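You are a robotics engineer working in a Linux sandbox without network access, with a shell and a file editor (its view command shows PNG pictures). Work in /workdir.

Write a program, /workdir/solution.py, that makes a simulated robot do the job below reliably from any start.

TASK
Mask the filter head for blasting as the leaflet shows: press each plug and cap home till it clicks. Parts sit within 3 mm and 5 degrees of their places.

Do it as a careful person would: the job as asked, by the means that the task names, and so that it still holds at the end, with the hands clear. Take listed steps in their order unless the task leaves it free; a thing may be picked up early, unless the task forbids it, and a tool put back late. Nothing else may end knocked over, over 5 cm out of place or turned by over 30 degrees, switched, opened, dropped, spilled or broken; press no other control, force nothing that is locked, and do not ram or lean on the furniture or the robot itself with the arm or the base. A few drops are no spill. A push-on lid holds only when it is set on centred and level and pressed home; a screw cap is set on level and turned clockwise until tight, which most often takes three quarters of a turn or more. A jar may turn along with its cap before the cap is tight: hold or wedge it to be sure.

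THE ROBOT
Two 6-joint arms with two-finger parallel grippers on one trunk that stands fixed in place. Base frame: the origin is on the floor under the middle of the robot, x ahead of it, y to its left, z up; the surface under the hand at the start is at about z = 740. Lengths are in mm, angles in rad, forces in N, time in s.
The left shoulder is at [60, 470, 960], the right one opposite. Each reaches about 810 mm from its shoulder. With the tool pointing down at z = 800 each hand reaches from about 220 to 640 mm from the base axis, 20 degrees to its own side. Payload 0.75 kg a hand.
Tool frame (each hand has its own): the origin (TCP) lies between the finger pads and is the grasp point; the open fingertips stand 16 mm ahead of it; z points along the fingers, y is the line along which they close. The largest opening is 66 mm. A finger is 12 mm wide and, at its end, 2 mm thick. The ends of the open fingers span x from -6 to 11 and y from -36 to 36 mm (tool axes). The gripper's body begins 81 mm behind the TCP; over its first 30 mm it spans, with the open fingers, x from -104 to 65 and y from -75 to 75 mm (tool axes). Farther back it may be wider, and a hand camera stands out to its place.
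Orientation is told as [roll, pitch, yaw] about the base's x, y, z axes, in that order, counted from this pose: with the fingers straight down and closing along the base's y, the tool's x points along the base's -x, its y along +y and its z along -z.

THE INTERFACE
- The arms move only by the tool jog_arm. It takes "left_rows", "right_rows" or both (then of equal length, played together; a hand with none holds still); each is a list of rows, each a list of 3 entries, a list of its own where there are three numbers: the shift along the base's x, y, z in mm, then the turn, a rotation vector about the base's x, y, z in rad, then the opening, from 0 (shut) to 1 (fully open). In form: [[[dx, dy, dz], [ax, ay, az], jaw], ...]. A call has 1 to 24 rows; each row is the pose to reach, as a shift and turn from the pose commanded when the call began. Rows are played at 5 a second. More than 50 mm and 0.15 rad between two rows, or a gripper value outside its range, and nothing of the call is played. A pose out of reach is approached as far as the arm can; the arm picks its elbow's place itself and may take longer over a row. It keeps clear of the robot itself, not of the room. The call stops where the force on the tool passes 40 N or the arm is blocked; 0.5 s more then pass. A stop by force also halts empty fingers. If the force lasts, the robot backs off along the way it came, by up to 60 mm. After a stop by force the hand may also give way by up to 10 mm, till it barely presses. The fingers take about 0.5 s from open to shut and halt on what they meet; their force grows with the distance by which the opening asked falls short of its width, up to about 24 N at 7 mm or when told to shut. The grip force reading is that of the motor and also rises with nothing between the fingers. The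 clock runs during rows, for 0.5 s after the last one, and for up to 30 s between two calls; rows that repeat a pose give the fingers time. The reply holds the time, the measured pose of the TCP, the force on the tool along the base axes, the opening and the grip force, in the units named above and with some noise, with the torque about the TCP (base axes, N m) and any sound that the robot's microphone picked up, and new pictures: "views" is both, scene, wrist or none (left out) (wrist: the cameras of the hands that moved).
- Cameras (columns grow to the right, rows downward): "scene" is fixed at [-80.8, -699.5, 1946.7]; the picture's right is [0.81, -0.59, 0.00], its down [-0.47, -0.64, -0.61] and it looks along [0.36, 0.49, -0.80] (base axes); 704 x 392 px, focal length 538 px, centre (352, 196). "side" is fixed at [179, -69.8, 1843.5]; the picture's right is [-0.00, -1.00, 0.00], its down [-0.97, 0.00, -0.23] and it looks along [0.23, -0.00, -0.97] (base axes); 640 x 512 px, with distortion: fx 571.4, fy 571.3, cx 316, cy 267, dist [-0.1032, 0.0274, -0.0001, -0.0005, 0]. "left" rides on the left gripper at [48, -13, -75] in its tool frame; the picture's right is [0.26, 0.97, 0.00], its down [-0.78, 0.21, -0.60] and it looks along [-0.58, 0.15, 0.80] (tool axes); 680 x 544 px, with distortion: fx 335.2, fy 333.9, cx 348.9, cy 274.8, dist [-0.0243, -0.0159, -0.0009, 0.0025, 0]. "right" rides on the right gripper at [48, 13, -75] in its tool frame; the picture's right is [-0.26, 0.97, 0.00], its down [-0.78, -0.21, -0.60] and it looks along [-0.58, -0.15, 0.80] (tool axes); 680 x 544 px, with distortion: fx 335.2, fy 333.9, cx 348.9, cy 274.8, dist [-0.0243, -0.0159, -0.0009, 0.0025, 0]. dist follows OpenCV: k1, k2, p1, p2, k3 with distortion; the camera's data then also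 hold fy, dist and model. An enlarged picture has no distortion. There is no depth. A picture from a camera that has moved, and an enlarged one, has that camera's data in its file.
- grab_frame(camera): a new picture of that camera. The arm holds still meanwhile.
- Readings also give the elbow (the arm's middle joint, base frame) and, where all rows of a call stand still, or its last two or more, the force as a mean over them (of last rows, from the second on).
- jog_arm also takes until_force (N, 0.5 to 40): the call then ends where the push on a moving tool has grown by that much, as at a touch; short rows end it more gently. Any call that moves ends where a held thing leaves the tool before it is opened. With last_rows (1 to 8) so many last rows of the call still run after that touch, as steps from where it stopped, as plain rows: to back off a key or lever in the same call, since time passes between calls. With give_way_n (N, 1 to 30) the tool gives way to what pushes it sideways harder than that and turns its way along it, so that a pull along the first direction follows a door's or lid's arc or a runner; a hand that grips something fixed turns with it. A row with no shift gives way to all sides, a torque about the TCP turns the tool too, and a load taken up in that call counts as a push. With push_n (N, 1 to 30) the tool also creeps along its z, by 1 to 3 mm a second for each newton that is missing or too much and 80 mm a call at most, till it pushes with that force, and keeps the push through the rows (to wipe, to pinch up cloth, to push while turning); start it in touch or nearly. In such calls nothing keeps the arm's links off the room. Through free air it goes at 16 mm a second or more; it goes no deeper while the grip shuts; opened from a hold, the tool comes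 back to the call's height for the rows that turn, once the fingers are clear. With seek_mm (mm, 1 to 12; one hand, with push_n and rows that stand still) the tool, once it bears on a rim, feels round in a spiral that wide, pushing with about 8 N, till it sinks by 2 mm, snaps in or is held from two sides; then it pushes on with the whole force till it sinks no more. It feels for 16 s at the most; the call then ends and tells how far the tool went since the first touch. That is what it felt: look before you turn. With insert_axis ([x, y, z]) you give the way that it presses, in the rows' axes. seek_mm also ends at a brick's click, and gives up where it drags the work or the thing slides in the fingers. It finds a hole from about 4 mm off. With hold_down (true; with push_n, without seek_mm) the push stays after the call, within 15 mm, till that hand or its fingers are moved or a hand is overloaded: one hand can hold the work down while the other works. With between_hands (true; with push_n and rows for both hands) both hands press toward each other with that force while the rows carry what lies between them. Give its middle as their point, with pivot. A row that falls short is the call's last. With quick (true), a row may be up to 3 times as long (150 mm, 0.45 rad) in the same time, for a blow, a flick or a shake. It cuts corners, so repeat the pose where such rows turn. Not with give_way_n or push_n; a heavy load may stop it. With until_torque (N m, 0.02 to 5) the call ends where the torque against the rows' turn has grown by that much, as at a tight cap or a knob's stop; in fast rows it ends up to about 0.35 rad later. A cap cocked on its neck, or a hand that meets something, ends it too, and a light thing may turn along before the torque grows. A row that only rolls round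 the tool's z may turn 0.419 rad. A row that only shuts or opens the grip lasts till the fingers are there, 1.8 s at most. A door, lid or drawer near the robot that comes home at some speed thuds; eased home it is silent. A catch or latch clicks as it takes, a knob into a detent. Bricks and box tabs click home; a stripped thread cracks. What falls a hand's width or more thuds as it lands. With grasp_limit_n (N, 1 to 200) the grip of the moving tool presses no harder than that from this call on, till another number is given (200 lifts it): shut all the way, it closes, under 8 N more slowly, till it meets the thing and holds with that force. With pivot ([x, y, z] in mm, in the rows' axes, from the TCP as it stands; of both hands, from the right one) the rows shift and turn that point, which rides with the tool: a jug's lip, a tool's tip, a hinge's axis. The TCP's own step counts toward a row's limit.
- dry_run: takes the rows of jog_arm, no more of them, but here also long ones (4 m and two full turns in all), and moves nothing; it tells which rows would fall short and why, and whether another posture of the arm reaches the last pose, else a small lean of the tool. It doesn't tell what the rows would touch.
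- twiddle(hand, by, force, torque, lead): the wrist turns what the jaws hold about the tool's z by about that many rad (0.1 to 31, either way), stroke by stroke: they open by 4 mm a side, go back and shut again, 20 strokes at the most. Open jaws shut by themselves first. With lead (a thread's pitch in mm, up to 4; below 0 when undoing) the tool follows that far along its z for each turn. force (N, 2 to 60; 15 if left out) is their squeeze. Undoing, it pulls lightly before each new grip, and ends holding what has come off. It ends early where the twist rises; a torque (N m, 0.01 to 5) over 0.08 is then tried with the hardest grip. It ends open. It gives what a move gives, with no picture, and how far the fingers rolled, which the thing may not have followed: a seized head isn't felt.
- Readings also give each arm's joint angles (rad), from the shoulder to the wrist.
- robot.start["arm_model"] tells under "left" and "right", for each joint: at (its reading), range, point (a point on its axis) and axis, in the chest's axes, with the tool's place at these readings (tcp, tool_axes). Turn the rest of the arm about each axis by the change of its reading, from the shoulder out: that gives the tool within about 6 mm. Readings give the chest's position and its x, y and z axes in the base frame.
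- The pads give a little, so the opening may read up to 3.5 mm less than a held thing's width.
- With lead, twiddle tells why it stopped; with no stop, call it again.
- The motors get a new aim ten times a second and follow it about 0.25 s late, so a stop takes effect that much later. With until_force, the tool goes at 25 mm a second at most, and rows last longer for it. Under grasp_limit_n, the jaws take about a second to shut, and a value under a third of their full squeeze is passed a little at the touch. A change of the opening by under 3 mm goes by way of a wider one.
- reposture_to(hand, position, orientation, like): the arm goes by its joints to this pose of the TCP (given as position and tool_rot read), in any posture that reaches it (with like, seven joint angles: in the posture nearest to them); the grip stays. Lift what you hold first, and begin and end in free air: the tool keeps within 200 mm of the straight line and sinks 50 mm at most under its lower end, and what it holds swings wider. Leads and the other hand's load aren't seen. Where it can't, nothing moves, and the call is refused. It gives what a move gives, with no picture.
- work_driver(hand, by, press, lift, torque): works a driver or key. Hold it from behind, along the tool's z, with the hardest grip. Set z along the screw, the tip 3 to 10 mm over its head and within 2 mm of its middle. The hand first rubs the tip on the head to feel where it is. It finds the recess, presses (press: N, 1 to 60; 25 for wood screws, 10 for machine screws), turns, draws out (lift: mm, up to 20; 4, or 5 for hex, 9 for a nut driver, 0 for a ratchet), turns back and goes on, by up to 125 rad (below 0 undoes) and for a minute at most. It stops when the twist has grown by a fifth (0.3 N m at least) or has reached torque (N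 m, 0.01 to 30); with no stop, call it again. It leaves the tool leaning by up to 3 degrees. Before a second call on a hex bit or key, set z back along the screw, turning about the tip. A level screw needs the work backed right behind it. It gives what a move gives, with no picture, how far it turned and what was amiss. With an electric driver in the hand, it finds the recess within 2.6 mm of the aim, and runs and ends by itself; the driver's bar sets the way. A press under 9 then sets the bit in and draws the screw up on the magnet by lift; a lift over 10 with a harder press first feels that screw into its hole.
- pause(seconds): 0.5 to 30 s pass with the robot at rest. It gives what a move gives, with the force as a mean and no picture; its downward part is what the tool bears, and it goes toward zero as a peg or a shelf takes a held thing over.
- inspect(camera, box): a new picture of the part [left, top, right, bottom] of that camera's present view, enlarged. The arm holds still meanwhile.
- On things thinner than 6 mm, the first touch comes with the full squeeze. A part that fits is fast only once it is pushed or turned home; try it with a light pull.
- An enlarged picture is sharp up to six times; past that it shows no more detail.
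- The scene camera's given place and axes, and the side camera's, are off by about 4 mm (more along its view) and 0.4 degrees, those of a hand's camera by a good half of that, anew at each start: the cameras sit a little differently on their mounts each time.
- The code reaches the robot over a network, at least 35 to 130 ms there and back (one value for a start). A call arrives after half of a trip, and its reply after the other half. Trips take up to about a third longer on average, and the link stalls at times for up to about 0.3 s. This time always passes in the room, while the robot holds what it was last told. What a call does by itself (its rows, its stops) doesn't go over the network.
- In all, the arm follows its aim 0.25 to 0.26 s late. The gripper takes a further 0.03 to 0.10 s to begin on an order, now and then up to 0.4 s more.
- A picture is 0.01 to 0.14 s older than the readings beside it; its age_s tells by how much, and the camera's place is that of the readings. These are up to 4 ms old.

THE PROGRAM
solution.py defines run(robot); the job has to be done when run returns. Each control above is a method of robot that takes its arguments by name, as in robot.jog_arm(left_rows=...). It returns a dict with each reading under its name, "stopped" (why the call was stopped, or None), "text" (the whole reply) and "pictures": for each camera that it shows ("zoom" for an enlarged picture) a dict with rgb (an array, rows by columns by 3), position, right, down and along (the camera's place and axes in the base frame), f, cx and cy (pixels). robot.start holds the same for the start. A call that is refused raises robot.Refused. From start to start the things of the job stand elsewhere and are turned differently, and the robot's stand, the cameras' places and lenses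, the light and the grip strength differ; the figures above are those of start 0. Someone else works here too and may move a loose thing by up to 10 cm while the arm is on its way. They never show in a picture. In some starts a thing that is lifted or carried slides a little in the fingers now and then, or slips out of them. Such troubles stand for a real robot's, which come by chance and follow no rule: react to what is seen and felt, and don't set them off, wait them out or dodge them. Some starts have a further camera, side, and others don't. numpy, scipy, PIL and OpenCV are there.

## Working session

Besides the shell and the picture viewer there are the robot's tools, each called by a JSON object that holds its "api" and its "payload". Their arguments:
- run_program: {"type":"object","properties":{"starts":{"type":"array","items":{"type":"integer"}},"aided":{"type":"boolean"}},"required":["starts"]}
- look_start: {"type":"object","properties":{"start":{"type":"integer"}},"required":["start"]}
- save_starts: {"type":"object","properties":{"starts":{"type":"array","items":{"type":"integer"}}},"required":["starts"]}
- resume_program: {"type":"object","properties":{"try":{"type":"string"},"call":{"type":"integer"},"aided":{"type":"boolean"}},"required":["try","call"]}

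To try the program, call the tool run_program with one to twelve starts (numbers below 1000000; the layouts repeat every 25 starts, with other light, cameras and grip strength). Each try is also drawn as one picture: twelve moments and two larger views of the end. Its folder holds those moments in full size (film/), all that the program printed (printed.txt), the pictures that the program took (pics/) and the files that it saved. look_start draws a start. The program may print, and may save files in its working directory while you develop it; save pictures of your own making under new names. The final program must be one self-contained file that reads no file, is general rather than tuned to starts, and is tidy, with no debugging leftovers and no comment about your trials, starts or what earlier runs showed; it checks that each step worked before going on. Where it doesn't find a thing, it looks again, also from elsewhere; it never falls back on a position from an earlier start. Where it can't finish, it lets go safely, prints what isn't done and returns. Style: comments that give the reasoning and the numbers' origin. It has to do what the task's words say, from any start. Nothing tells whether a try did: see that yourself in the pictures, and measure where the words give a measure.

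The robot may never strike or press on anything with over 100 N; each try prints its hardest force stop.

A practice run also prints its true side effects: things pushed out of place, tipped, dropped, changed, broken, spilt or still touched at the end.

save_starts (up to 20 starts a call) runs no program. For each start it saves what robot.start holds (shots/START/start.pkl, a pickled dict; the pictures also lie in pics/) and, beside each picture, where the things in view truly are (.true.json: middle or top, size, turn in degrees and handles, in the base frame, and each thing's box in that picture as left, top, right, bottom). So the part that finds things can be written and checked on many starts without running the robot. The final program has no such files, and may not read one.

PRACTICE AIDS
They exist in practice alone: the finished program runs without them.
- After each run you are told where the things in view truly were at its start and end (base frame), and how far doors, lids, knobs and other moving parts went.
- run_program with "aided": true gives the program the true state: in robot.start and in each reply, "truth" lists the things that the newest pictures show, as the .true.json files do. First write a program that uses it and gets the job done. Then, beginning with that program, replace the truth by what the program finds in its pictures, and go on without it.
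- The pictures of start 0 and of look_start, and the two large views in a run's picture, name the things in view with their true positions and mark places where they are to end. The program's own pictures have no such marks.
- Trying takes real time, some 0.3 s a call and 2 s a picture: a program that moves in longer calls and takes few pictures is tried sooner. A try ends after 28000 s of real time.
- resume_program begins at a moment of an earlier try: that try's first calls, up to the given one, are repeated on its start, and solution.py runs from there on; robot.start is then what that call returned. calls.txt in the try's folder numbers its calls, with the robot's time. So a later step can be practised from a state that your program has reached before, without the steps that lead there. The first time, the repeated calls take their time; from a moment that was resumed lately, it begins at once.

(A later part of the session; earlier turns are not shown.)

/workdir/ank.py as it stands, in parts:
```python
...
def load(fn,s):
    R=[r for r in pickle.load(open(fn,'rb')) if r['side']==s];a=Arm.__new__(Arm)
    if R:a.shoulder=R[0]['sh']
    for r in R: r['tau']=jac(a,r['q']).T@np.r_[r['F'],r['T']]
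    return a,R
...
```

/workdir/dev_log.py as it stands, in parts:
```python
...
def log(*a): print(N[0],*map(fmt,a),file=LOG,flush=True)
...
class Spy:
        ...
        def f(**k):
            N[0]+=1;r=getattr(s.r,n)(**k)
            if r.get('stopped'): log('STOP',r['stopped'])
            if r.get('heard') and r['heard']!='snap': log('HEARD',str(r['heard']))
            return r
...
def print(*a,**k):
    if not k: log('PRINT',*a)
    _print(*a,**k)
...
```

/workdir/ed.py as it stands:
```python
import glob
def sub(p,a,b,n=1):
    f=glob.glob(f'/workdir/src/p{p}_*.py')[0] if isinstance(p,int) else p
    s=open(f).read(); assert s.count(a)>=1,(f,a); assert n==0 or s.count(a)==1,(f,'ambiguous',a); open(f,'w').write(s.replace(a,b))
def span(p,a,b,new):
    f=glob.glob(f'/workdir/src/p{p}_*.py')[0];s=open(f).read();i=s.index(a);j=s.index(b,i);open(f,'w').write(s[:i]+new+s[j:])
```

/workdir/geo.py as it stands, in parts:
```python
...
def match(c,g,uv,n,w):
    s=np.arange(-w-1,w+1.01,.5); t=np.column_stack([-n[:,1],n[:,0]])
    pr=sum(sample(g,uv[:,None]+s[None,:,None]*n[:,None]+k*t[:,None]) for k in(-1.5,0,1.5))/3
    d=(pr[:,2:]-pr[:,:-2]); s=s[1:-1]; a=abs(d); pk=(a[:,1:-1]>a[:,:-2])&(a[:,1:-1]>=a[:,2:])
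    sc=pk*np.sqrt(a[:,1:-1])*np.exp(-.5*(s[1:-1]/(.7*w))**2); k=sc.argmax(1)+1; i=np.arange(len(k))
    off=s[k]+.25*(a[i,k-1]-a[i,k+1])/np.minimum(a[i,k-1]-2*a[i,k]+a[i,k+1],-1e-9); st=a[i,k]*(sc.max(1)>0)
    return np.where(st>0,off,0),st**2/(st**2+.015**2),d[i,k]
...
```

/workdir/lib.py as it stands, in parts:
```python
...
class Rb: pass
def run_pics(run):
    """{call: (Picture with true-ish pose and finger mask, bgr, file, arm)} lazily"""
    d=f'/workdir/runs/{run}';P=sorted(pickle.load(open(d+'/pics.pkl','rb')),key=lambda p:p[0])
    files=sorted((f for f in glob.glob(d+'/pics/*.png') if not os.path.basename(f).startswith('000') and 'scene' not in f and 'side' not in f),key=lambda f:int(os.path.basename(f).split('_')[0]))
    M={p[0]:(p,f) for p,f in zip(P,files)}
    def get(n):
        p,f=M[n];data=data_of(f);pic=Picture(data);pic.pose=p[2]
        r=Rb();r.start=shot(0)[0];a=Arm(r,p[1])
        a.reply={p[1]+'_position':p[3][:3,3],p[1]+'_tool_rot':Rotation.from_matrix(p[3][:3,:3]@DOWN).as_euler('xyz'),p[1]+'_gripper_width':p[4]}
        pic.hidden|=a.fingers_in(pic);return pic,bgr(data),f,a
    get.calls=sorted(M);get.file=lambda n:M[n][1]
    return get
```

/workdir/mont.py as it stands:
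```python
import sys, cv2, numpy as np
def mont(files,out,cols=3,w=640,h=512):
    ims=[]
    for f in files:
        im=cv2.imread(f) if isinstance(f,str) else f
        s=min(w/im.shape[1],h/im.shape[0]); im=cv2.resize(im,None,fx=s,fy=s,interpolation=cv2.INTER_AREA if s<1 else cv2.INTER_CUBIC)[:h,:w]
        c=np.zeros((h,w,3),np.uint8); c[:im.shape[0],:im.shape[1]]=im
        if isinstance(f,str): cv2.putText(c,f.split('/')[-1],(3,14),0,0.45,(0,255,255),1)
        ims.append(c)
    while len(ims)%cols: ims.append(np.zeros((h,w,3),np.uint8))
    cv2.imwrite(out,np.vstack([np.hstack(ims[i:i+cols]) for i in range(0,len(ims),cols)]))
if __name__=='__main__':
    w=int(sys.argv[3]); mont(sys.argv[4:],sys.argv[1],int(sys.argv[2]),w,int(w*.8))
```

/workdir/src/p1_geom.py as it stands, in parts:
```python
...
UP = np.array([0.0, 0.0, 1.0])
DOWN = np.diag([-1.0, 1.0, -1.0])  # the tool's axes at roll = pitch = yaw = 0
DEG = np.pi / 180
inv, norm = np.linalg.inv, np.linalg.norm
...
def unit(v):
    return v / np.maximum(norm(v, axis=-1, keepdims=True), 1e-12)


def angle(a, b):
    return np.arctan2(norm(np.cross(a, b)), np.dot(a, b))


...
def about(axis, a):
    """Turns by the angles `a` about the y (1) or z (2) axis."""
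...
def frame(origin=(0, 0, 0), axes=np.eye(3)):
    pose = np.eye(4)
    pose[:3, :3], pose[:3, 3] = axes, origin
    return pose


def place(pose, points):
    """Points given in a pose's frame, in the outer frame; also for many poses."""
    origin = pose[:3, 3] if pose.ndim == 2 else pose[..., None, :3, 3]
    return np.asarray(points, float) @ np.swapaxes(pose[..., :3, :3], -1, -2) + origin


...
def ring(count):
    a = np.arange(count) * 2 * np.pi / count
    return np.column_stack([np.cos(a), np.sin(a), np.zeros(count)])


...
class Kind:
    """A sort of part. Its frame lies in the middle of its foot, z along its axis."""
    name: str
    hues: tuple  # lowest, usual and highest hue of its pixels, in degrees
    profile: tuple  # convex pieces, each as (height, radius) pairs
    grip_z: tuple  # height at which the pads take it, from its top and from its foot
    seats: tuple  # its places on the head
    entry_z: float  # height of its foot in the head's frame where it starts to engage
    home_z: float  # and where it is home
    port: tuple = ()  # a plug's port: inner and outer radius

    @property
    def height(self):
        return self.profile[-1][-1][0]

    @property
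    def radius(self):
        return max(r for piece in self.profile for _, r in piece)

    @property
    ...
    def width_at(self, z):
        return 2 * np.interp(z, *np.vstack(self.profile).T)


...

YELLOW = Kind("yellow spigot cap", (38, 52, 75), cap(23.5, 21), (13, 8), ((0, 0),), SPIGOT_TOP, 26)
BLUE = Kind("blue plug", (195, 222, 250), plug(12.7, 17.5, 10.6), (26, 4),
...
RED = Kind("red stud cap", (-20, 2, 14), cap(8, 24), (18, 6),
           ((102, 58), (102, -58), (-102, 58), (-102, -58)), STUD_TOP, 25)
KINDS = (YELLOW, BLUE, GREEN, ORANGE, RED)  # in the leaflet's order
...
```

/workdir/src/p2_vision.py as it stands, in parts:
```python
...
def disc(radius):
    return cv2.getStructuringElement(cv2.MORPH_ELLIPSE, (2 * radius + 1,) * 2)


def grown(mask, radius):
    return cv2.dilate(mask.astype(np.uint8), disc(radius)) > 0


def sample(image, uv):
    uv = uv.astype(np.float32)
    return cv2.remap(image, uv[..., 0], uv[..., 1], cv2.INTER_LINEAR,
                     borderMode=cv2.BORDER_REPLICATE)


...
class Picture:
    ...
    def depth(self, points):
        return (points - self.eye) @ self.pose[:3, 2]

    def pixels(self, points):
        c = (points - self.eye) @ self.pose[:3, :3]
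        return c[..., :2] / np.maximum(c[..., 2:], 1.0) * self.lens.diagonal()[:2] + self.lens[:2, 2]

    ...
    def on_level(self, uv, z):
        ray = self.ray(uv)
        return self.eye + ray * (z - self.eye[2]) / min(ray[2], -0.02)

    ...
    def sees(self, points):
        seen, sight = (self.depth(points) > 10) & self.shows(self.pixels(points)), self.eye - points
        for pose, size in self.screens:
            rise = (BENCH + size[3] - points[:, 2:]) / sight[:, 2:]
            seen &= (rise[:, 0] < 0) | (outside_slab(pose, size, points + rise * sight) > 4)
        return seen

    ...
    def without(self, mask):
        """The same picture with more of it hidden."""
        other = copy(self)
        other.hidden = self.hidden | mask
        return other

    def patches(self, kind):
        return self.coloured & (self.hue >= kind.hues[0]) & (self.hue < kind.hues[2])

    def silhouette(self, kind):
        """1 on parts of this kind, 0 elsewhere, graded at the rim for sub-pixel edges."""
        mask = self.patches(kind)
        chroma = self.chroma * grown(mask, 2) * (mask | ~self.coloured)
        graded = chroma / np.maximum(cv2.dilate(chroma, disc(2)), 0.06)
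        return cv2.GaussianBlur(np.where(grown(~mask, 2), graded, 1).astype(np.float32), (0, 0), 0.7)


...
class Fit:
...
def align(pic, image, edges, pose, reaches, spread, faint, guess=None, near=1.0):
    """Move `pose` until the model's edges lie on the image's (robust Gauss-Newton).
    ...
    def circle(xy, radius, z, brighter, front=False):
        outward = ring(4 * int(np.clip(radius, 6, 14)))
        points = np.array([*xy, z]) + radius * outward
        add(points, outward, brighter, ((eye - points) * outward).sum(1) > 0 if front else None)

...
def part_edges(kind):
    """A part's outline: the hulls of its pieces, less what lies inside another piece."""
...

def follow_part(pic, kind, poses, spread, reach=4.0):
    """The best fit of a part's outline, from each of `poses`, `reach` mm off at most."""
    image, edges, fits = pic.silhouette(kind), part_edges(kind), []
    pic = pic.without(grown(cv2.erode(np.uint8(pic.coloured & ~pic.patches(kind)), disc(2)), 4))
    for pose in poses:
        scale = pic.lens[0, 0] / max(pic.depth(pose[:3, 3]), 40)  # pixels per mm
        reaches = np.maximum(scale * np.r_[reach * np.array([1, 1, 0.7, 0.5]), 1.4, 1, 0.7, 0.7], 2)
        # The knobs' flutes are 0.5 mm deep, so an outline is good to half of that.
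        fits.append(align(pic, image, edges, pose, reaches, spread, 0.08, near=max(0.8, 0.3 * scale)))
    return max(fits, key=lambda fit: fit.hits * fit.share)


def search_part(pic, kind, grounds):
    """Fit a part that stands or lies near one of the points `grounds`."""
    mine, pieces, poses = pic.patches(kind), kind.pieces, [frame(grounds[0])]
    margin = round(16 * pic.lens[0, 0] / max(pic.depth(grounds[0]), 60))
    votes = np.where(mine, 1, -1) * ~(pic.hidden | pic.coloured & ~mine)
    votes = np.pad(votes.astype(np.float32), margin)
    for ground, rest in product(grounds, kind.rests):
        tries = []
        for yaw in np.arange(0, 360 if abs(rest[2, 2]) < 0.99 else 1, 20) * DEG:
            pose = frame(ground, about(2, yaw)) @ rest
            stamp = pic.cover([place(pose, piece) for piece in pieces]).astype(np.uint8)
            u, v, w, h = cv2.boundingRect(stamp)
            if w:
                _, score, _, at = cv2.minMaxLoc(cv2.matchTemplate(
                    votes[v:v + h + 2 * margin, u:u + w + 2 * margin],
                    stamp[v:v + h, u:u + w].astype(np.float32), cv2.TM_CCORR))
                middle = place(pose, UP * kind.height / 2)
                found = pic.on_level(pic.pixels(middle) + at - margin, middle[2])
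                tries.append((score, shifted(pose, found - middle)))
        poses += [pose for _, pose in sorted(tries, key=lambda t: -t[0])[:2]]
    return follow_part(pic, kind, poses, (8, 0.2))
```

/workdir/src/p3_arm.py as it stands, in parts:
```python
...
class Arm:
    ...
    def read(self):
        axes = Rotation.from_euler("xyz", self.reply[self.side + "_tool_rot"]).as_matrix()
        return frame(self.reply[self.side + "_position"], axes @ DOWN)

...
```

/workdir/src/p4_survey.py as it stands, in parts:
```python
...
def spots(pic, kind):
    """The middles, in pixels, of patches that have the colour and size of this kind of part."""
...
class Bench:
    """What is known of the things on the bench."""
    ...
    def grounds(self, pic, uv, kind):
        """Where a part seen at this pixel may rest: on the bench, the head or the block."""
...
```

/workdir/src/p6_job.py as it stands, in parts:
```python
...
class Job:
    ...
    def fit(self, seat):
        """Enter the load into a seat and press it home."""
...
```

{"api": "run_program", "payload": {"starts": [31,10,17,18,15,11], "aided": true}}

```text
start 31: the program ran to its end; ended at 6034 s after 3481 calls; force stops 0; side effects: none; picture: runs/027_start31/film.png
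truly, at the start (base frame, mm): filter head middle [573.0, -7.0, 761.0], turned -80.0 degrees; yellow spigot cap middle [410.0, -79.0, 750.0], turned 41.0 degrees; blue masking plug middle [363.0, 345.0, 756.0], turned 118.0 degrees; blue masking plug middle [616.0, 293.0, 756.0], turned 15.0 degrees; green masking plug middle [674.0, 206.0, 756.0], turned 11.0 degrees; green masking plug middle [398.0, 330.0, 751.0], turned 110.0 degrees; green masking plug middle [332.0, 61.0, 756.0], turned 124.0 degrees; orange masking plug middle [395.0, -11.0, 756.0], turned -71.0 degrees; orange masking plug middle [404.0, 436.0, 756.0], turned 92.0 degrees; red stud cap middle [334.0, -239.0, 752.0], turned 128.0 degrees; red stud cap middle [559.0, -179.0, 752.0], turned -156.0 degrees; red stud cap middle [499.0, -274.0, 752.0], turned -37.0 degrees; red stud cap middle [609.0, -254.0, 752.0], turned 71.0 degrees; plug block middle [515.0, 272.0, 749.0], turned -92.0 degrees
truly, at the end (base frame, mm): filter head middle [580.0, -14.0, 761.0], turned -82.0 degrees; yellow spigot cap middle [580.0, -14.0, 777.0], turned 70.0 degrees; blue masking plug middle [570.0, 59.0, 781.0], turned -170.0 degrees; blue masking plug middle [590.0, -88.0, 781.0], turned -100.0 degrees; green masking plug middle [637.0, -7.0, 782.0], turned -167.0 degrees; green masking plug middle [627.0, 40.0, 781.0], turned -179.0 degrees; green masking plug middle [640.0, -55.0, 781.0], turned 46.0 degrees; orange masking plug middle [529.0, -51.0, 781.0], turned -85.0 degrees; orange masking plug middle [521.0, 8.0, 781.0], turned 11.0 degrees; red stud cap middle [298.0, -18.0, 752.0], turned -29.0 degrees; red stud cap middle [509.0, 79.0, 777.0], turned -108.0 degrees; red stud cap middle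 [624.0, 94.0, 777.0], turned -73.0 degrees; red stud cap middle [651.0, -108.0, 777.0], turned 133.0 degrees; plug block middle [515.0, 272.0, 749.0], turned -92.0 degrees
After 0 parts: let slip on purpose
After 1 parts: let slip on purpose
After 1 parts: something is in the hand's way
After 1 parts: something is in the hand's way
After 1 parts: something is in the hand's way
After 1 parts: the blue plug isn't where it was seen
After 1 parts: something is in the hand's way
After 1 parts: something is in the hand's way
After 1 parts: the fingers have missed the blue plug
After 1 parts: as the blue plug sits in the fingers, its place is out of reach
After 3 parts: let slip on purpose
After 6 parts: let slip on purpose
After 7 parts: the fingers have missed the orange plug
After 7 parts: there is no way to take the orange plug to its seat
After 7 parts: the orange plug isn't where it was seen
After 7 parts: the orange plug isn't where it was seen
After 7 parts: there is no way to take the orange plug to its seat
After 8 parts: let slip on purpose
After 8 parts: let slip on purpose
After 8 parts: let slip on purpose
After 10 parts: the red stud cap doesn't enter its seat
After 10 parts: the red stud cap doesn't enter its seat
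After 10 parts: the red stud cap doesn't enter its seat
After 10 parts: the red stud cap doesn't enter its seat
After 11 parts: the red stud cap doesn't enter its seat
After 11 parts: the red stud cap isn't where it was seen
After 11 parts: the red stud cap isn't where it was seen
After 11 parts: the red stud cap doesn't enter its seat
After 11 parts: the red stud cap doesn't enter its seat
After 11 parts: the red stud cap doesn't enter its seat
After 11 parts: the red stud cap doesn't enter its seat
After 11 parts: the red stud cap doesn't enter its seat
After 11 parts: the red stud cap doesn't enter its seat
After 11 parts: the red stud cap doesn't enter its seat
After 11 parts: the red stud cap doesn't enter its seat
After 11 parts: the red stud cap doesn't enter its seat
After 11 parts: the red stud cap doesn't enter its seat
After 11 parts: the red stud cap doesn't enter its seat
After 11 parts: the red stud cap doesn't enter its seat
After 11 parts: the red stud cap doesn't enter its seat
After 11 parts: the red stud cap doesn't enter its seat
After 11 parts: the red stud cap doesn't enter its seat
After 11 parts: the red stud cap doesn't enter its seat
After 11 parts: the red stud cap doesn't enter its seat
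After 11 parts: the red stud cap doesn't enter its seat
After 11 parts: the red stud cap doesn't enter its seat
After 11 parts: the red stud cap doesn't enter its seat
Not done: 1 x red stud cap

start 10: the program ran to its end; ended at 2737 s after 1695 calls; force stops 0; side effects: none; picture: runs/027_start10/film.png
truly, at the start (base frame, mm): filter head middle [499.0, 53.0, 761.0], turned -27.0 degrees; yellow spigot cap middle [579.0, -143.0, 750.0], turned 149.0 degrees; blue masking plug middle [666.0, 290.0, 756.0], turned -149.0 degrees; blue masking plug middle [378.0, 355.0, 756.0], turned -147.0 degrees; green masking plug middle [699.0, 350.0, 756.0], turned -80.0 degrees; green masking plug middle [589.0, 443.0, 756.0], turned 79.0 degrees; green masking plug middle [292.0, 410.0, 756.0], turned -74.0 degrees; orange masking plug middle [354.0, 206.0, 756.0], turned -3.0 degrees; orange masking plug middle [628.0, 392.0, 756.0], turned -91.0 degrees; red stud cap middle [612.0, -303.0, 752.0], turned -50.0 degrees; red stud cap middle [379.0, -200.0, 752.0], turned 109.0 degrees; red stud cap middle [516.0, -230.0, 752.0], turned -140.0 degrees; red stud cap middle [326.0, -207.0, 752.0], turned -166.0 degrees; plug block middle [486.0, 331.0, 749.0], turned -90.0 degrees
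truly, at the end (base frame, mm): 
After 0 parts: let slip on purpose
After 1 parts: let slip on purpose
After 3 parts: let slip on purpose
After 6 parts: let slip on purpose
After 8 parts: let slip on purpose
After 9 parts: let slip on purpose
After 9 parts: the red stud cap doesn't enter its seat
After 9 parts: let slip on purpose
After 9 parts: the red stud cap doesn't enter its seat
After 10 parts: the red stud cap doesn't enter its seat
After 10 parts: the red stud cap doesn't enter its seat
After 10 parts: the red stud cap doesn't enter its seat
After 10 parts: the red stud cap isn't where it was seen
After 10 parts: the red stud cap isn't where it was seen
After 10 parts: the red stud cap doesn't enter its seat
After 10 parts: the red stud cap doesn't enter its seat
After 10 parts: the red stud cap doesn't enter its seat
After 10 parts: the red stud cap doesn't enter its seat
After 10 parts: the red stud cap doesn't enter its seat
After 10 parts: the red stud cap doesn't enter its seat
After 10 parts: the red stud cap doesn't enter its seat
After 10 parts: the red stud cap doesn't enter its seat
After 10 parts: the red stud cap doesn't enter its seat
Not done: 2 x red stud cap

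start 17: the program ran to its end; ended at 1991 s after 951 calls; force stops 0; side effects: none; picture: runs/027_start17/film.png
truly, at the start (base frame, mm): filter head middle [397.0, -32.0, 761.0], turned -56.0 degrees; yellow spigot cap middle [565.0, -225.0, 750.0], turned -126.0 degrees; blue masking plug middle [605.0, 320.0, 756.0], turned -157.0 degrees; blue masking plug middle [604.0, 152.0, 756.0], turned -10.0 degrees; green masking plug middle [566.0, 1.0, 756.0], turned 143.0 degrees; green masking plug middle [279.0, 156.0, 756.0], turned -129.0 degrees; green masking plug middle [376.0, 369.0, 756.0], turned -13.0 degrees; orange masking plug middle [347.0, 223.0, 756.0], turned 76.0 degrees; orange masking plug middle [585.0, 262.0, 756.0], turned -57.0 degrees; red stud cap middle [447.0, -458.0, 752.0], turned -160.0 degrees; red stud cap middle [467.0, -315.0, 752.0], turned -22.0 degrees; red stud cap middle [405.0, -244.0, 752.0], turned -30.0 degrees; red stud cap middle [631.0, -106.0, 752.0], turned -129.0 degrees; plug block middle [486.0, 231.0, 749.0], turned -90.0 degrees
truly, at the end (base frame, mm): filter head middle [470.0, -85.0, 761.0], turned -55.0 degrees; yellow spigot cap middle [470.0, -85.0, 777.0], turned -123.0 degrees; blue masking plug middle [427.0, -24.0, 781.0], turned 164.0 degrees; blue masking plug middle [568.0, 131.0, 756.0], turned -104.0 degrees; green masking plug middle [517.0, -51.0, 781.0], turned 142.0 degrees; green masking plug middle [449.0, 9.0, 774.0], turned 86.0 degrees; green masking plug middle [486.0, -14.0, 781.0], turned -91.0 degrees; orange masking plug middle [442.0, -141.0, 781.0], turned -101.0 degrees; orange masking plug middle [407.0, -92.0, 781.0], turned -68.0 degrees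; red stud cap middle [459.0, 32.0, 777.0], turned -101.0 degrees; red stud cap middle [461.0, -193.0, 771.0], turned 89.0 degrees; red stud cap middle [364.0, -34.0, 777.0], turned 119.0 degrees; red stud cap middle [576.0, -135.0, 777.0], turned -143.0 degrees; plug block middle [486.0, 231.0, 749.0], turned -90.0 degrees
After 0 parts: let slip on purpose
After 1 parts: let slip on purpose
After 2 parts: there is no way to take the blue plug to its seat
After 2 parts: the blue plug isn't where it was seen
After 2 parts: there is no way to take the blue plug to its seat
After 2 parts: there is no way to take the blue plug to its seat
After 2 parts: there is no way to take the blue plug to its seat
After 2 parts: there is no way to take the blue plug to its seat
After 2 parts: there is no way to take the blue plug to its seat
After 2 parts: there is no way to take the blue plug to its seat
After 2 parts: there is no way to take the blue plug to its seat
After 2 parts: there is no way to take the blue plug to its seat
After 2 parts: there is no way to take the blue plug to its seat
After 2 parts: there is no way to take the blue plug to its seat
After 2 parts: let slip on purpose
After 4 parts: the green plug isn't where it was seen
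After 4 parts: there is no way to take the green plug to its seat
After 4 parts: there is no way to take the green plug to its seat
After 4 parts: there is no way to take the green plug to its seat
After 4 parts: there is no way to take the green plug to its seat
After 4 parts: there is no way to take the green plug to its seat
After 4 parts: there is no way to take the green plug to its seat
After 4 parts: there is no way to take the green plug to its seat
After 4 parts: there is no way to take the green plug to its seat
After 4 parts: there is no way to take the green plug to its seat
After 4 parts: there is no way to take the green plug to its seat
After 4 parts: there is no way to take the green plug to its seat
After 4 parts: there is no way to take the green plug to its seat
After 4 parts: there is no way to take the green plug to its seat
After 4 parts: there is no way to take the green plug to its seat
After 4 parts: let slip on purpose
After 6 parts: let slip on purpose
After 6 parts: let slip on purpose
After 6 parts: let slip on purpose
After 7 parts: there is no way to take the red stud cap to its seat
After 9 parts: the red stud cap isn't where it was seen
After 9 parts: the red stud cap isn't where it was seen
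After 9 parts: the red stud cap isn't where it was seen
Not done: 1 x blue plug, 1 x green plug

start 18: the program ran to its end; ended at 1339 s after 713 calls; force stops 0; side effects: none; picture: runs/027_start18/film.png
truly, at the start (base frame, mm): filter head middle [423.0, 74.0, 761.0], turned -14.0 degrees; yellow spigot cap middle [559.0, -345.0, 750.0], turned 142.0 degrees; blue masking plug middle [626.0, 307.0, 756.0], turned -46.0 degrees; blue masking plug middle [336.0, 353.0, 756.0], turned 24.0 degrees; green masking plug middle [615.0, 387.0, 756.0], turned -125.0 degrees; green masking plug middle [597.0, 161.0, 756.0], turned -93.0 degrees; green masking plug middle [453.0, 239.0, 756.0], turned 26.0 degrees; orange masking plug middle [370.0, 565.0, 756.0], turned 160.0 degrees; orange masking plug middle [283.0, 390.0, 756.0], turned -172.0 degrees; red stud cap middle [321.0, -238.0, 752.0], turned -145.0 degrees; red stud cap middle [367.0, -150.0, 752.0], turned -129.0 degrees; red stud cap middle [417.0, -131.0, 752.0], turned -156.0 degrees; red stud cap middle [465.0, -105.0, 752.0], turned -176.0 degrees; plug block middle [486.0, 382.0, 749.0], turned -90.0 degrees
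truly, at the end (base frame, mm): filter head middle [423.0, 74.0, 761.0], turned -14.0 degrees; yellow spigot cap middle [423.0, 74.0, 777.0], turned 172.0 degrees; blue masking plug middle [495.0, 56.0, 781.0], turned -114.0 degrees; blue masking plug middle [351.0, 92.0, 781.0], turned -11.0 degrees; green masking plug middle [482.0, 114.0, 781.0], turned -162.0 degrees; green masking plug middle [389.0, 138.0, 781.0], turned -98.0 degrees; green masking plug middle [437.0, 130.0, 781.0], turned 12.0 degrees; orange masking plug middle [380.0, 28.0, 781.0], turned -72.0 degrees; orange masking plug middle [439.0, 13.0, 781.0], turned -136.0 degrees; red stud cap middle [310.0, 42.0, 777.0], turned -102.0 degrees; red stud cap middle [508.0, -7.0, 777.0], turned -149.0 degrees; red stud cap middle [536.0, 105.0, 777.0], turned 42.0 degrees; red stud cap middle [338.0, 155.0, 777.0], turned -94.0 degrees; plug block middle [485.0, 382.0, 749.0], turned -90.0 degrees
After 0 parts: let slip on purpose
After 1 parts: let slip on purpose
After 3 parts: let slip on purpose
After 3 parts: the green plug has moved
After 5 parts: the green plug isn't where it was seen
After 5 parts: the green plug isn't where it was seen
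After 6 parts: let slip on purpose
After 6 parts: as the orange plug sits in the fingers, its place is out of reach
After 6 parts: as the orange plug sits in the fingers, its place is out of reach
After 6 parts: as the orange plug sits in the fingers, its place is out of reach
After 7 parts: the orange plug isn't where it was seen
After 8 parts: let slip on purpose
After 8 parts: let slip on purpose
After 8 parts: let slip on purpose
All plugs and caps are home.

start 15: the program ran to its end; ended at 1566 s after 912 calls; force stops 0; side effects: none; picture: runs/027_start15/film.png
truly, at the start (base frame, mm): filter head middle [424.0, 66.0, 761.0], turned 9.0 degrees; yellow spigot cap middle [589.0, -353.0, 750.0], turned -41.0 degrees; blue masking plug middle [464.0, 568.0, 756.0], turned -26.0 degrees; blue masking plug middle [592.0, 155.0, 756.0], turned -1.0 degrees; green masking plug middle [450.0, 194.0, 756.0], turned 70.0 degrees; green masking plug middle [325.0, 346.0, 756.0], turned -96.0 degrees; green masking plug middle [609.0, 214.0, 756.0], turned 98.0 degrees; orange masking plug middle [562.0, 219.0, 756.0], turned -176.0 degrees; orange masking plug middle [381.0, 454.0, 756.0], turned 1.0 degrees; red stud cap middle [601.0, 76.0, 752.0], turned -8.0 degrees; red stud cap middle [490.0, -236.0, 752.0], turned -153.0 degrees; red stud cap middle [441.0, -303.0, 752.0], turned 84.0 degrees; red stud cap middle [508.0, -116.0, 752.0], turned 38.0 degrees; plug block middle [536.0, 381.0, 749.0], turned -90.0 degrees; leaflet middle [789.0, 200.0, 873.0], turned -86.0 degrees
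truly, at the end (base frame, mm): filter head middle [423.0, 67.0, 761.0], turned 9.0 degrees; yellow spigot cap middle [423.0, 67.0, 777.0], turned -6.0 degrees; blue masking plug middle [496.0, 78.0, 781.0], turned -88.0 degrees; blue masking plug middle [350.0, 55.0, 781.0], turned -37.0 degrees; green masking plug middle [462.0, 127.0, 781.0], turned 69.0 degrees; green masking plug middle [414.0, 124.0, 781.0], turned -123.0 degrees; green masking plug middle [367.0, 113.0, 781.0], turned 65.0 degrees; orange masking plug middle [402.0, 8.0, 781.0], turned 161.0 degrees; orange masking plug middle [461.0, 17.0, 781.0], turned -59.0 degrees; red stud cap middle [533.0, 25.0, 777.0], turned -11.0 degrees; red stud cap middle [515.0, 139.0, 777.0], turned -94.0 degrees; red stud cap middle [314.0, 108.0, 777.0], turned -70.0 degrees; red stud cap middle [331.0, -6.0, 777.0], turned 51.0 degrees; plug block middle [536.0, 381.0, 749.0], turned -90.0 degrees
After 0 parts: let slip on purpose
After 1 parts: let slip on purpose
After 3 parts: let slip on purpose
After 6 parts: let slip on purpose
After 6 parts: the orange plug isn't where it was seen
After 6 parts: something is in the hand's way
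After 6 parts: something is in the hand's way
After 6 parts: something is in the hand's way
After 8 parts: let slip on purpose
After 8 parts: let slip on purpose
After 8 parts: let slip on purpose
After 10 parts: the red stud cap isn't seen in the fingers
After 10 parts: the red stud cap isn't seen in the fingers
After 10 parts: as the red stud cap sits in the fingers, its place is out of reach
After 10 parts: the red stud cap isn't seen in the fingers
After 11 parts: the red stud cap isn't where it was seen
All plugs and caps are home.

start 11: the program ran to its end; ended at 2385 s after 1279 calls; force stops 0; side effects: none; picture: runs/027_start11/film.png
truly, at the start (base frame, mm): filter head middle [422.0, -150.0, 761.0], turned 16.0 degrees; yellow spigot cap middle [621.0, -571.0, 750.0], turned -120.0 degrees; blue masking plug middle [634.0, 191.0, 756.0], turned -70.0 degrees; blue masking plug middle [422.0, 297.0, 756.0], turned 45.0 degrees; green masking plug middle [346.0, 203.0, 756.0], turned 75.0 degrees; green masking plug middle [607.0, 92.0, 756.0], turned 56.0 degrees; green masking plug middle [393.0, 125.0, 756.0], turned 172.0 degrees; orange masking plug middle [349.0, 90.0, 756.0], turned -115.0 degrees; orange masking plug middle [580.0, -308.0, 756.0], turned 31.0 degrees; red stud cap middle [624.0, -211.0, 752.0], turned 33.0 degrees; red stud cap middle [505.0, -354.0, 752.0], turned -61.0 degrees; red stud cap middle [478.0, -291.0, 752.0], turned 104.0 degrees; red stud cap middle [311.0, -392.0, 752.0], turned -159.0 degrees; plug block middle [486.0, 131.0, 749.0], turned -90.0 degrees; leaflet middle [755.0, -208.0, 873.0], turned -90.0 degrees
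truly, at the end (base frame, mm): filter head middle [421.0, -148.0, 761.0], turned 17.0 degrees; yellow spigot cap middle [421.0, -148.0, 777.0], turned -41.0 degrees; blue masking plug middle [350.0, -170.0, 781.0], turned -145.0 degrees; blue masking plug middle [492.0, -127.0, 781.0], turned -18.0 degrees; green masking plug middle [359.0, -111.0, 781.0], turned 13.0 degrees; green masking plug middle [451.0, -83.0, 781.0], turned 149.0 degrees; green masking plug middle [404.0, -93.0, 781.0], turned 136.0 degrees; orange masking plug middle [408.0, -210.0, 781.0], turned -137.0 degrees; orange masking plug middle [465.0, -193.0, 781.0], turned 48.0 degrees; red stud cap middle [502.0, -64.0, 777.0], turned 36.0 degrees; red stud cap middle [535.0, -175.0, 777.0], turned 24.0 degrees; red stud cap middle [189.0, -67.0, 752.0], turned 89.0 degrees; red stud cap middle [306.0, -122.0, 777.0], turned -91.0 degrees
After 0 parts: let slip on purpose
After 1 parts: let slip on purpose
After 1 parts: something is in the hand's way
After 3 parts: let slip on purpose
After 6 parts: let slip on purpose
After 8 parts: let slip on purpose
After 8 parts: let slip on purpose
After 8 parts: let slip on purpose
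After 8 parts: the red stud cap doesn't enter its seat
After 8 parts: the red stud cap isn't seen in the fingers
After 10 parts: the red stud cap isn't where it was seen
After 11 parts: no red stud cap is found
After 11 parts: no red stud cap is found
After 11 parts: no red stud cap is found
After 11 parts: no red stud cap is found
After 11 parts: no red stud cap is found
After 11 parts: no red stud cap is found
After 11 parts: no red stud cap is found
After 11 parts: no red stud cap is found
After 11 parts: no red stud cap is found
After 11 parts: no red stud cap is found
After 11 parts: no red stud cap is found
After 11 parts: no red stud cap is found
After 11 parts: no red stud cap is found
After 11 parts: no red stud cap is found
Not done: 1 x red stud cap
```

```bash
cd /workdir; for d in runs/027_*; do tail -1 $d/log.txt; done; python3 - <<'E'
import os;os.chdir('/workdir')
from lib import *
T=pickle.load(open('runs/027_start31/truths.pkl','rb'));print(len(T));k=sorted(T)[5];print(k,T[k][:2])
E
```

```text
1695 real s 2984.6
1279 real s 2280.4
912 real s 1518.0
951 real s 1813.3
713 real s 1254.2
3481 real s 6362.2
2902
10 [{'name': 'filter head', 'centre': [573.0, -7.0, 761.0], 'size': [244.0, 156.0, 43.0], 'yaw': -80.0, 'tilt': 0, 'foot_top_z': [740.0, 783.0]}, {'name': 'yellow spigot cap', 'centre': [410.0, -79.0, 750.0], 'size': [47.0, 47.0, 21.0], 'yaw': 41.0, 'tilt': 0, 'foot_top_z': [740.0, 761.0]}]
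```

```bash
cd /workdir && cat > t14.py <<'E'
from lib import *
import re
# dataset of examine pictures (full frame) with truth
D=[]
for d in sorted(glob.glob('runs/027_*')):
    run=d[5:];g=run_pics(run);T=pickle.load(open(d+'/truths.pkl','rb'));P={p[0]:p for p in pickle.load(open(d+'/pics.pkl','rb'))}
    L=open(d+'/log.txt').read().split('\n')
    for i,l in enumerate(L[:-1]):
        m=re.match(r'(\d+)\s+follow_part = Fit<(\S+) (\S+) (\S+) t(\S+)> (\d+) (\S+)',l)
        if m and 'route' in L[i+1]:
            n=int(m.group(1));v=np.array([float(x) for x in m.groups()[1:]])
            if n not in T: continue
            t=min((t for t in T[n] if t['name'].split()[0] in('red','yellow','blue','green','orange')),key=lambda t:norm(t['centre']-v[:3]))
            D.append((run,n,t,v))
pickle.dump(D,open('exam.pkl','wb'))
print(len(D))
ims=[];G={}
for run,n,t,v in D:
    if t['name'][0] in 'ry' and t['tilt']>20 and len(ims)<200:
        g=G.setdefault(run,run_pics(run));pic,im,f,a=g(n);u,w=pic.pixels(np.array(t['centre'])).astype(int);r=60
        c=np.pad(im,((r,r),(r,r),(0,0)))[w:w+2*r,u:u+2*r]
        if c.shape[:2]!=(120,120): continue
        c=cv2.resize(c,(170,170));cv2.putText(c,'%s:%d %d/%d'%(run[9:],n,t['tilt'],v[3]),(2,12),0,.45,(0,255,255),1);ims.append(c)
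print(len(ims));mont(ims[::max(1,len(ims)//40)][:40],'v/a.png',8,170,170)
E
python3 t14.py
```

```text
228
50
```

View /workdir/v/a.png

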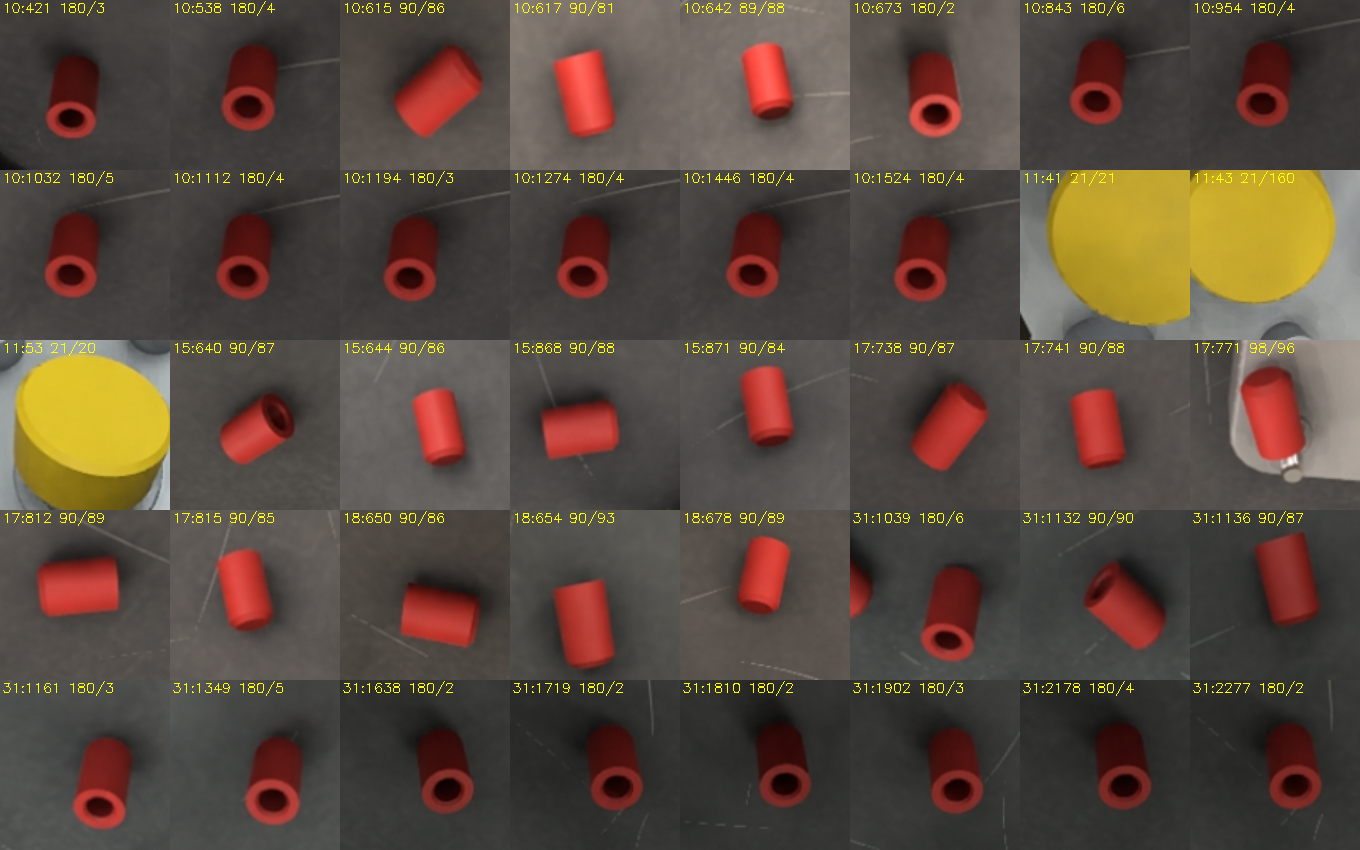

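```bash
cd /workdir && cat > e4.py <<'E'
from ed import *
sub(1,'''    port: tuple = ()  # a plug's port: inner and outer radius
''','''    port: tuple = ()  # a plug's port: inner and outer radius
    bore: float = 0.0  # the radius of a cap's hollow
''')
sub(1,'SPIGOT_TOP, 26)','SPIGOT_TOP, 26, bore=19)')
sub(1,'STUD_TOP, 25)','STUD_TOP, 25, bore=4.3)')
span(2,'def follow_part','def search_part','''def shading(pic, kind, pose):
    """How well a part's brightness goes with light from above and a dark hollow, from -1 to 1.

    An outline alone leaves open which end of the part is which, or nearer.
    """
    section = np.vstack([(0, 0), *kind.profile, (kind.height, 0)])
    spokes, points, areas = ring(32), [], []
    for a, b in zip(section, section[1:]):
        count = int(norm(b - a) / 1.3) + 1
        dz, dr = (b - a) / count
        for z, r in a + np.outer(np.arange(count) + 0.5, [dz, dr]):
            points.append(spokes * r + UP * z)
            areas.append((spokes * dz - UP * dr) * r)
    points, areas = np.vstack(points), np.vstack(areas)
    sight = unit(place(inv(pose), pic.eye) - points)
    ahead = points + np.arange(1, 35, 1.5)[:, None, None] * sight
    covered = ((2 * norm(ahead[..., :2], axis=-1) < kind.width_at(ahead[..., 2]))
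               & (abs(2 * ahead[..., 2] - kind.height) < kind.height)).any(0)
    weights = np.maximum((areas * sight).sum(1), 0) * ~covered * pic.sees(place(pose, points))
    hollow = (points[:, 2] == 0) & (norm(points, axis=1) < kind.bore)
    light = np.where(hollow, -1, np.maximum(unit(areas) @ pose[2, :3], -0.3))
    c = np.cov(light, sample(pic.chroma, pic.pixels(place(pose, points))[None])[0], aweights=weights + 1e-9)
    return c[0, 1] / np.sqrt(c[0, 0] * c[1, 1] + 1e-12)


def follow_part(pic, kind, poses, spread, reach=4.0):
    """The best fit of a part's outline, from each of `poses`, `reach` mm off at most."""
    image, edges, fits = pic.silhouette(kind), part_edges(kind), []
    pic = pic.without(grown(cv2.erode(np.uint8(pic.coloured & ~pic.patches(kind)), disc(2)), 4))
    for pose in poses:
        scale = pic.lens[0, 0] / max(pic.depth(pose[:3, 3]), 40)  # pixels per mm
        reaches = np.maximum(scale * np.r_[reach * np.array([1, 1, 0.7, 0.5]), 1.4, 1, 0.7, 0.7], 2)
        # The knobs' flutes are 0.5 mm deep, so an outline is good to half of that.
        fits.append(align(pic, image, edges, pose, reaches, spread, 0.08, near=max(0.8, 0.3 * scale)))
    FITS[:]=[(f,shading(pic,kind,f.pose)) for f in fits]
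    return max(fits, key=lambda fit: fit.hits * fit.share * np.exp(2 * shading(pic, kind, fit.pose)))
FITS=[]

''')
sub(2,'''        poses += [pose for _, pose in sorted(tries, key=lambda t: -t[0])[:2]]
''','''        peaks = [t for i, t in enumerate(tries) if t[0] >= max(tries[i - 1][0], tries[i + 1 - len(tries)][0])]
        poses += [pose for _, pose in sorted(peaks, key=lambda t: -t[0])[:3]]
''')
E
python3 e4.py; cat > t15.py <<'E'
from lib import *
from multiprocessing import Pool
D=pickle.load(open('exam.pkl','rb'));G={}
def one(x):
    run,n,t,v=x;g=G.get(run) or G.setdefault(run,run_pics(run));pic,im,f,a=g(n);kind=[k for k in KINDS if k.name[0]==t['name'][0]][0]
    T=pickle.load(open(f'runs/{run}/truths.pkl','rb'))
    b=Bench();hs=[h for m in sorted(T) if m<=n for h in T[m] if h['name']=='filter head'][-1];c=np.array(t['centre'])
    sp=list(spots(pic,kind))
    if not sp: return None
    uv=min(sp,key=lambda uv:norm(uv-pic.pixels(c)));sh=pic.on_level(uv,c[2])-c
    b.head=frame([*(hs['centre']+sh)[:2],740],about(2,hs['yaw']*DEG));pic.screens=b.slabs
    t0=time.time();fit=search_part(pic,kind,b.grounds(pic,uv,kind))
    return run,n,t,v,[(f.pose,f.hits,f.share,s) for f,s in FITS],time.time()-t0
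R=[r for r in Pool(os.cpu_count()).map(one,D) if r];pickle.dump(R,open('examfits.pkl','wb'));print(len(R),np.mean([r[5] for r in R]))
E
cat > t16.py <<'E'
from lib import *
R=pickle.load(open('examfits.pkl','rb'))
tl=lambda p:angle(p[:3,2],UP)/DEG
print('old wrong',sum(abs(r[3][3]-r[2]['tilt'])>15 for r in R))
for k in(0,1,2,3,5): print(k,sum(abs(tl(max(r[4],key=lambda f:f[1]*f[2]*np.exp(k*f[3]))[0])-r[2]['tilt'])>15 for r in R))
for run,n,t,v,F,_ in R:
    F=sorted(F,key=lambda f:-f[1]*f[2]*np.exp(2*f[3]));b=F[0];o=[f for f in F if angle(f[0][:3,2],b[0][:3,2])>.5][0]
    sc=lambda f:f[1]*f[2]*np.exp(2*f[3])
    if abs(tl(b[0])-t['tilt'])>15 or sc(o)>.75*sc(b) or b[2]<.6: print(run[9:],n,t['name'][0],t['tilt'],t['centre'][2],'|',*['t%d %d %.2f s%.2f |'%(tl(f[0]),*f[1:]) for f in(b,o)])
E
nproc; time python3 t15.py; python3 t16.py
```

```text
2
228 0.10972259755720172
old wrong 33
0 33
1 0
2 1
3 1
5 3
15 640 r 90 748.0 | t87 117 0.90 s0.89 | t88 119 0.86 s0.86 |
15 868 r 90 748.0 | t88 120 0.88 s0.86 | t85 111 0.81 s0.85 |
17 40 y 20 780.0 | t163 90 0.65 s0.25 | t16 97 0.69 s0.15 |
17 812 r 90 748.0 | t89 124 0.91 s0.90 | t83 117 0.85 s0.90 |
17 917 r 0 777.0 | t6 37 0.40 s0.13 | t175 33 0.40 s-0.08 |
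18 181 g 105 752.0 | t103 80 0.67 s0.78 | t74 86 0.67 s0.66 |
31 359 b 180 778.0 | t176 34 0.56 s0.61 | t94 34 0.49 s0.59 |
31 1039 r 180 752.0 | t174 107 0.83 s0.53 | t4 120 0.86 s0.34 |
31 1132 r 90 748.0 | t90 117 0.89 s0.89 | t86 112 0.80 s0.93 |
real	0m39.888s
user	1m8.059s
sys	0m3.460s
```

```bash
cd /workdir && cat > e5.py <<'E'
from ed import *
span(2,'def shading','def follow_part','''def shading(pic, kind, pose):
    """How well a part's brightness goes with light from above, from -1 to 1.

    An outline alone leaves open which end of the part is which, or nearer.
    """
    bore, depth = kind.hollow
    section = np.vstack([(depth, 0), (depth, bore), (0, bore), *kind.profile, (kind.height, 0)])
    spokes, points, areas = ring(32), [], []
    for a, b in zip(section, section[1:]):
        count = int(norm(b - a) / 1.3) + 1
        dz, dr = (b - a) / count
        for z, r in a + np.outer(np.arange(count) + 0.5, [dz, dr]):
            points.append(spokes * r + UP * z)
            areas.append((spokes * dz - UP * dr) * r)

    def in_hollow(p):
        return (norm(p[..., :2], axis=-1) < 1.01 * bore) & (p[..., 2] < 1.01 * depth)

    points, areas = np.vstack(points), np.vstack(areas)
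    sight = unit(place(inv(pose), pic.eye) - points)
    ahead = points + np.arange(1, 35, 1.5)[:, None, None] * sight
    covered = ((2 * norm(ahead[..., :2], axis=-1) < kind.width_at(ahead[..., 2]))
               & (abs(2 * ahead[..., 2] - kind.height) < kind.height) & ~in_hollow(ahead)).any(0)
    weights = np.maximum((areas * sight).sum(1), 0) * ~covered * pic.sees(place(pose, points))
    # A side is about 0.45 times as bright as a top; a hollow gets what light its mouth lets in.
    light = 0.45 + 0.55 * np.maximum(unit(areas) @ pose[2, :3], -0.3)
    light[in_hollow(points)] *= np.sin(np.arctan2(bore, depth))
    seen = sample(pic.chroma, pic.pixels(place(pose, points))[None])[0]
    c = np.cov(light, seen, aweights=weights + 1e-9)
    return c[0, 1] / np.sqrt(c[0, 0] * c[1, 1] + 1e-12)


''')
sub(2,'fit.share * np.exp(2 * shading(pic, kind, fit.pose)))','fit.share / (1.1 - shading(pic, kind, fit.pose)))')
sub(1,"    bore: float = 0.0  # the radius of a cap's hollow","    hollow: tuple = (0, 0)  # a cap's hollow: radius and depth")
sub(1,'bore=19','hollow=(19, 15)');sub(1,'bore=4.3','hollow=(4.5, 18)')
E
python3 e5.py; sed -i 's/np.exp(2\*f\[3\])/1\/(1.1-f[3])/g' t16.py; python3 t15.py; python3 t16.py
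cat > t17.py <<'E'
from lib import *
import re
ims=[]
for d in sorted(glob.glob('runs/027_*')):
    run=d[5:];g=run_pics(run);L=open(d+'/log.txt').read().split('\n')
    for i,l in enumerate(L[2:],2):
        m=re.match(r'(\d+)\s+follow_part = Fit<(\S+) (\S+) (\S+) t(\S+)> (\d+) (\S+)',l)
        if m and re.search('> pick [ry]',L[i-2]) and float(m.group(5))>10:
            n=int(m.group(1));pic,im,f,a=g(n);kind=RED if 'pick r' in L[i-2] else YELLOW
            ys,xs=np.nonzero(pic.patches(kind));uv=np.array([xs.mean(),ys.mean()]);z=float(m.group(4))
            f0=search_part(pic,kind,[pic.on_level(uv,z if kind is RED else z+10)-UP*8])
            fit=follow_part(pic,kind,[f0.pose,f0.pose@frame(UP*kind.height,DOWN)],(8,.1))
            print(run[9:],n,*['t%d %d %.2f s%.2f |'%(angle(f.pose[:3,2],UP)/DEG,f.hits,f.share,s) for f,s in FITS])
            cv2.circle(im,tuple(pic.pixels(fit.pose[:3,3]).astype(int)),14,(0,255,0),3);ims.append(im)
mont(ims,'v/a.png',6,220,180)
E
python3 t17.py
```

```text
228 0.14591115713119507
old wrong 33
0 33
1 0
2 0
3 1
5 3
11 43 y 21 784.0 | t25 118 0.69 s0.57 | t160 124 0.82 s0.27 |
15 868 r 90 748.0 | t88 120 0.88 s0.86 | t85 111 0.81 s0.85 |
17 40 y 20 780.0 | t16 97 0.69 s0.11 | t163 90 0.65 s0.17 |
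17 42 y 20 780.0 | t17 148 0.88 s0.17 | t162 133 0.87 s0.04 |
17 812 r 90 748.0 | t89 124 0.91 s0.90 | t83 117 0.85 s0.90 |
17 917 r 0 777.0 | t6 37 0.40 s0.13 | t175 33 0.40 s-0.03 |
18 181 g 105 752.0 | t103 80 0.67 s0.78 | t74 86 0.67 s0.66 |
31 359 b 180 778.0 | t176 34 0.56 s0.61 | t94 34 0.49 s0.59 |
31 1039 r 180 752.0 | t174 107 0.83 s0.57 | t4 120 0.86 s0.34 |
31 1132 r 90 748.0 | t90 117 0.89 s0.93 | t86 112 0.80 s0.93 |
10 45 t19 138 0.80 s0.91 | t160 121 0.79 s0.30 |
10 620 t90 119 0.89 s0.43 | t91 104 0.75 s0.34 |
10 645 t87 125 0.88 s0.86 | t93 94 0.72 s0.75 |
11 57 t21 138 0.86 s0.94 | t159 111 0.76 s0.08 |
15 647 t89 125 0.89 s0.81 | t93 97 0.73 s0.71 |
15 874 t89 126 0.90 s0.69 | t94 97 0.73 s0.62 |
17 45 t161 137 0.90 s0.07 | t20 153 0.90 s-0.21 |
17 744 t89 126 0.90 s0.69 | t92 99 0.74 s0.58 |
17 818 t89 125 0.89 s0.64 | t92 98 0.73 s0.50 |
18 657 t90 122 0.91 s0.53 | t92 104 0.75 s0.35 |
18 681 t89 128 0.91 s0.79 | t94 98 0.74 s0.66 |
31 1139 t89 121 0.90 s0.45 | t92 104 0.75 s0.31 |
31 1450 t88 126 0.88 s0.87 | t95 92 0.70 s0.75 |
```

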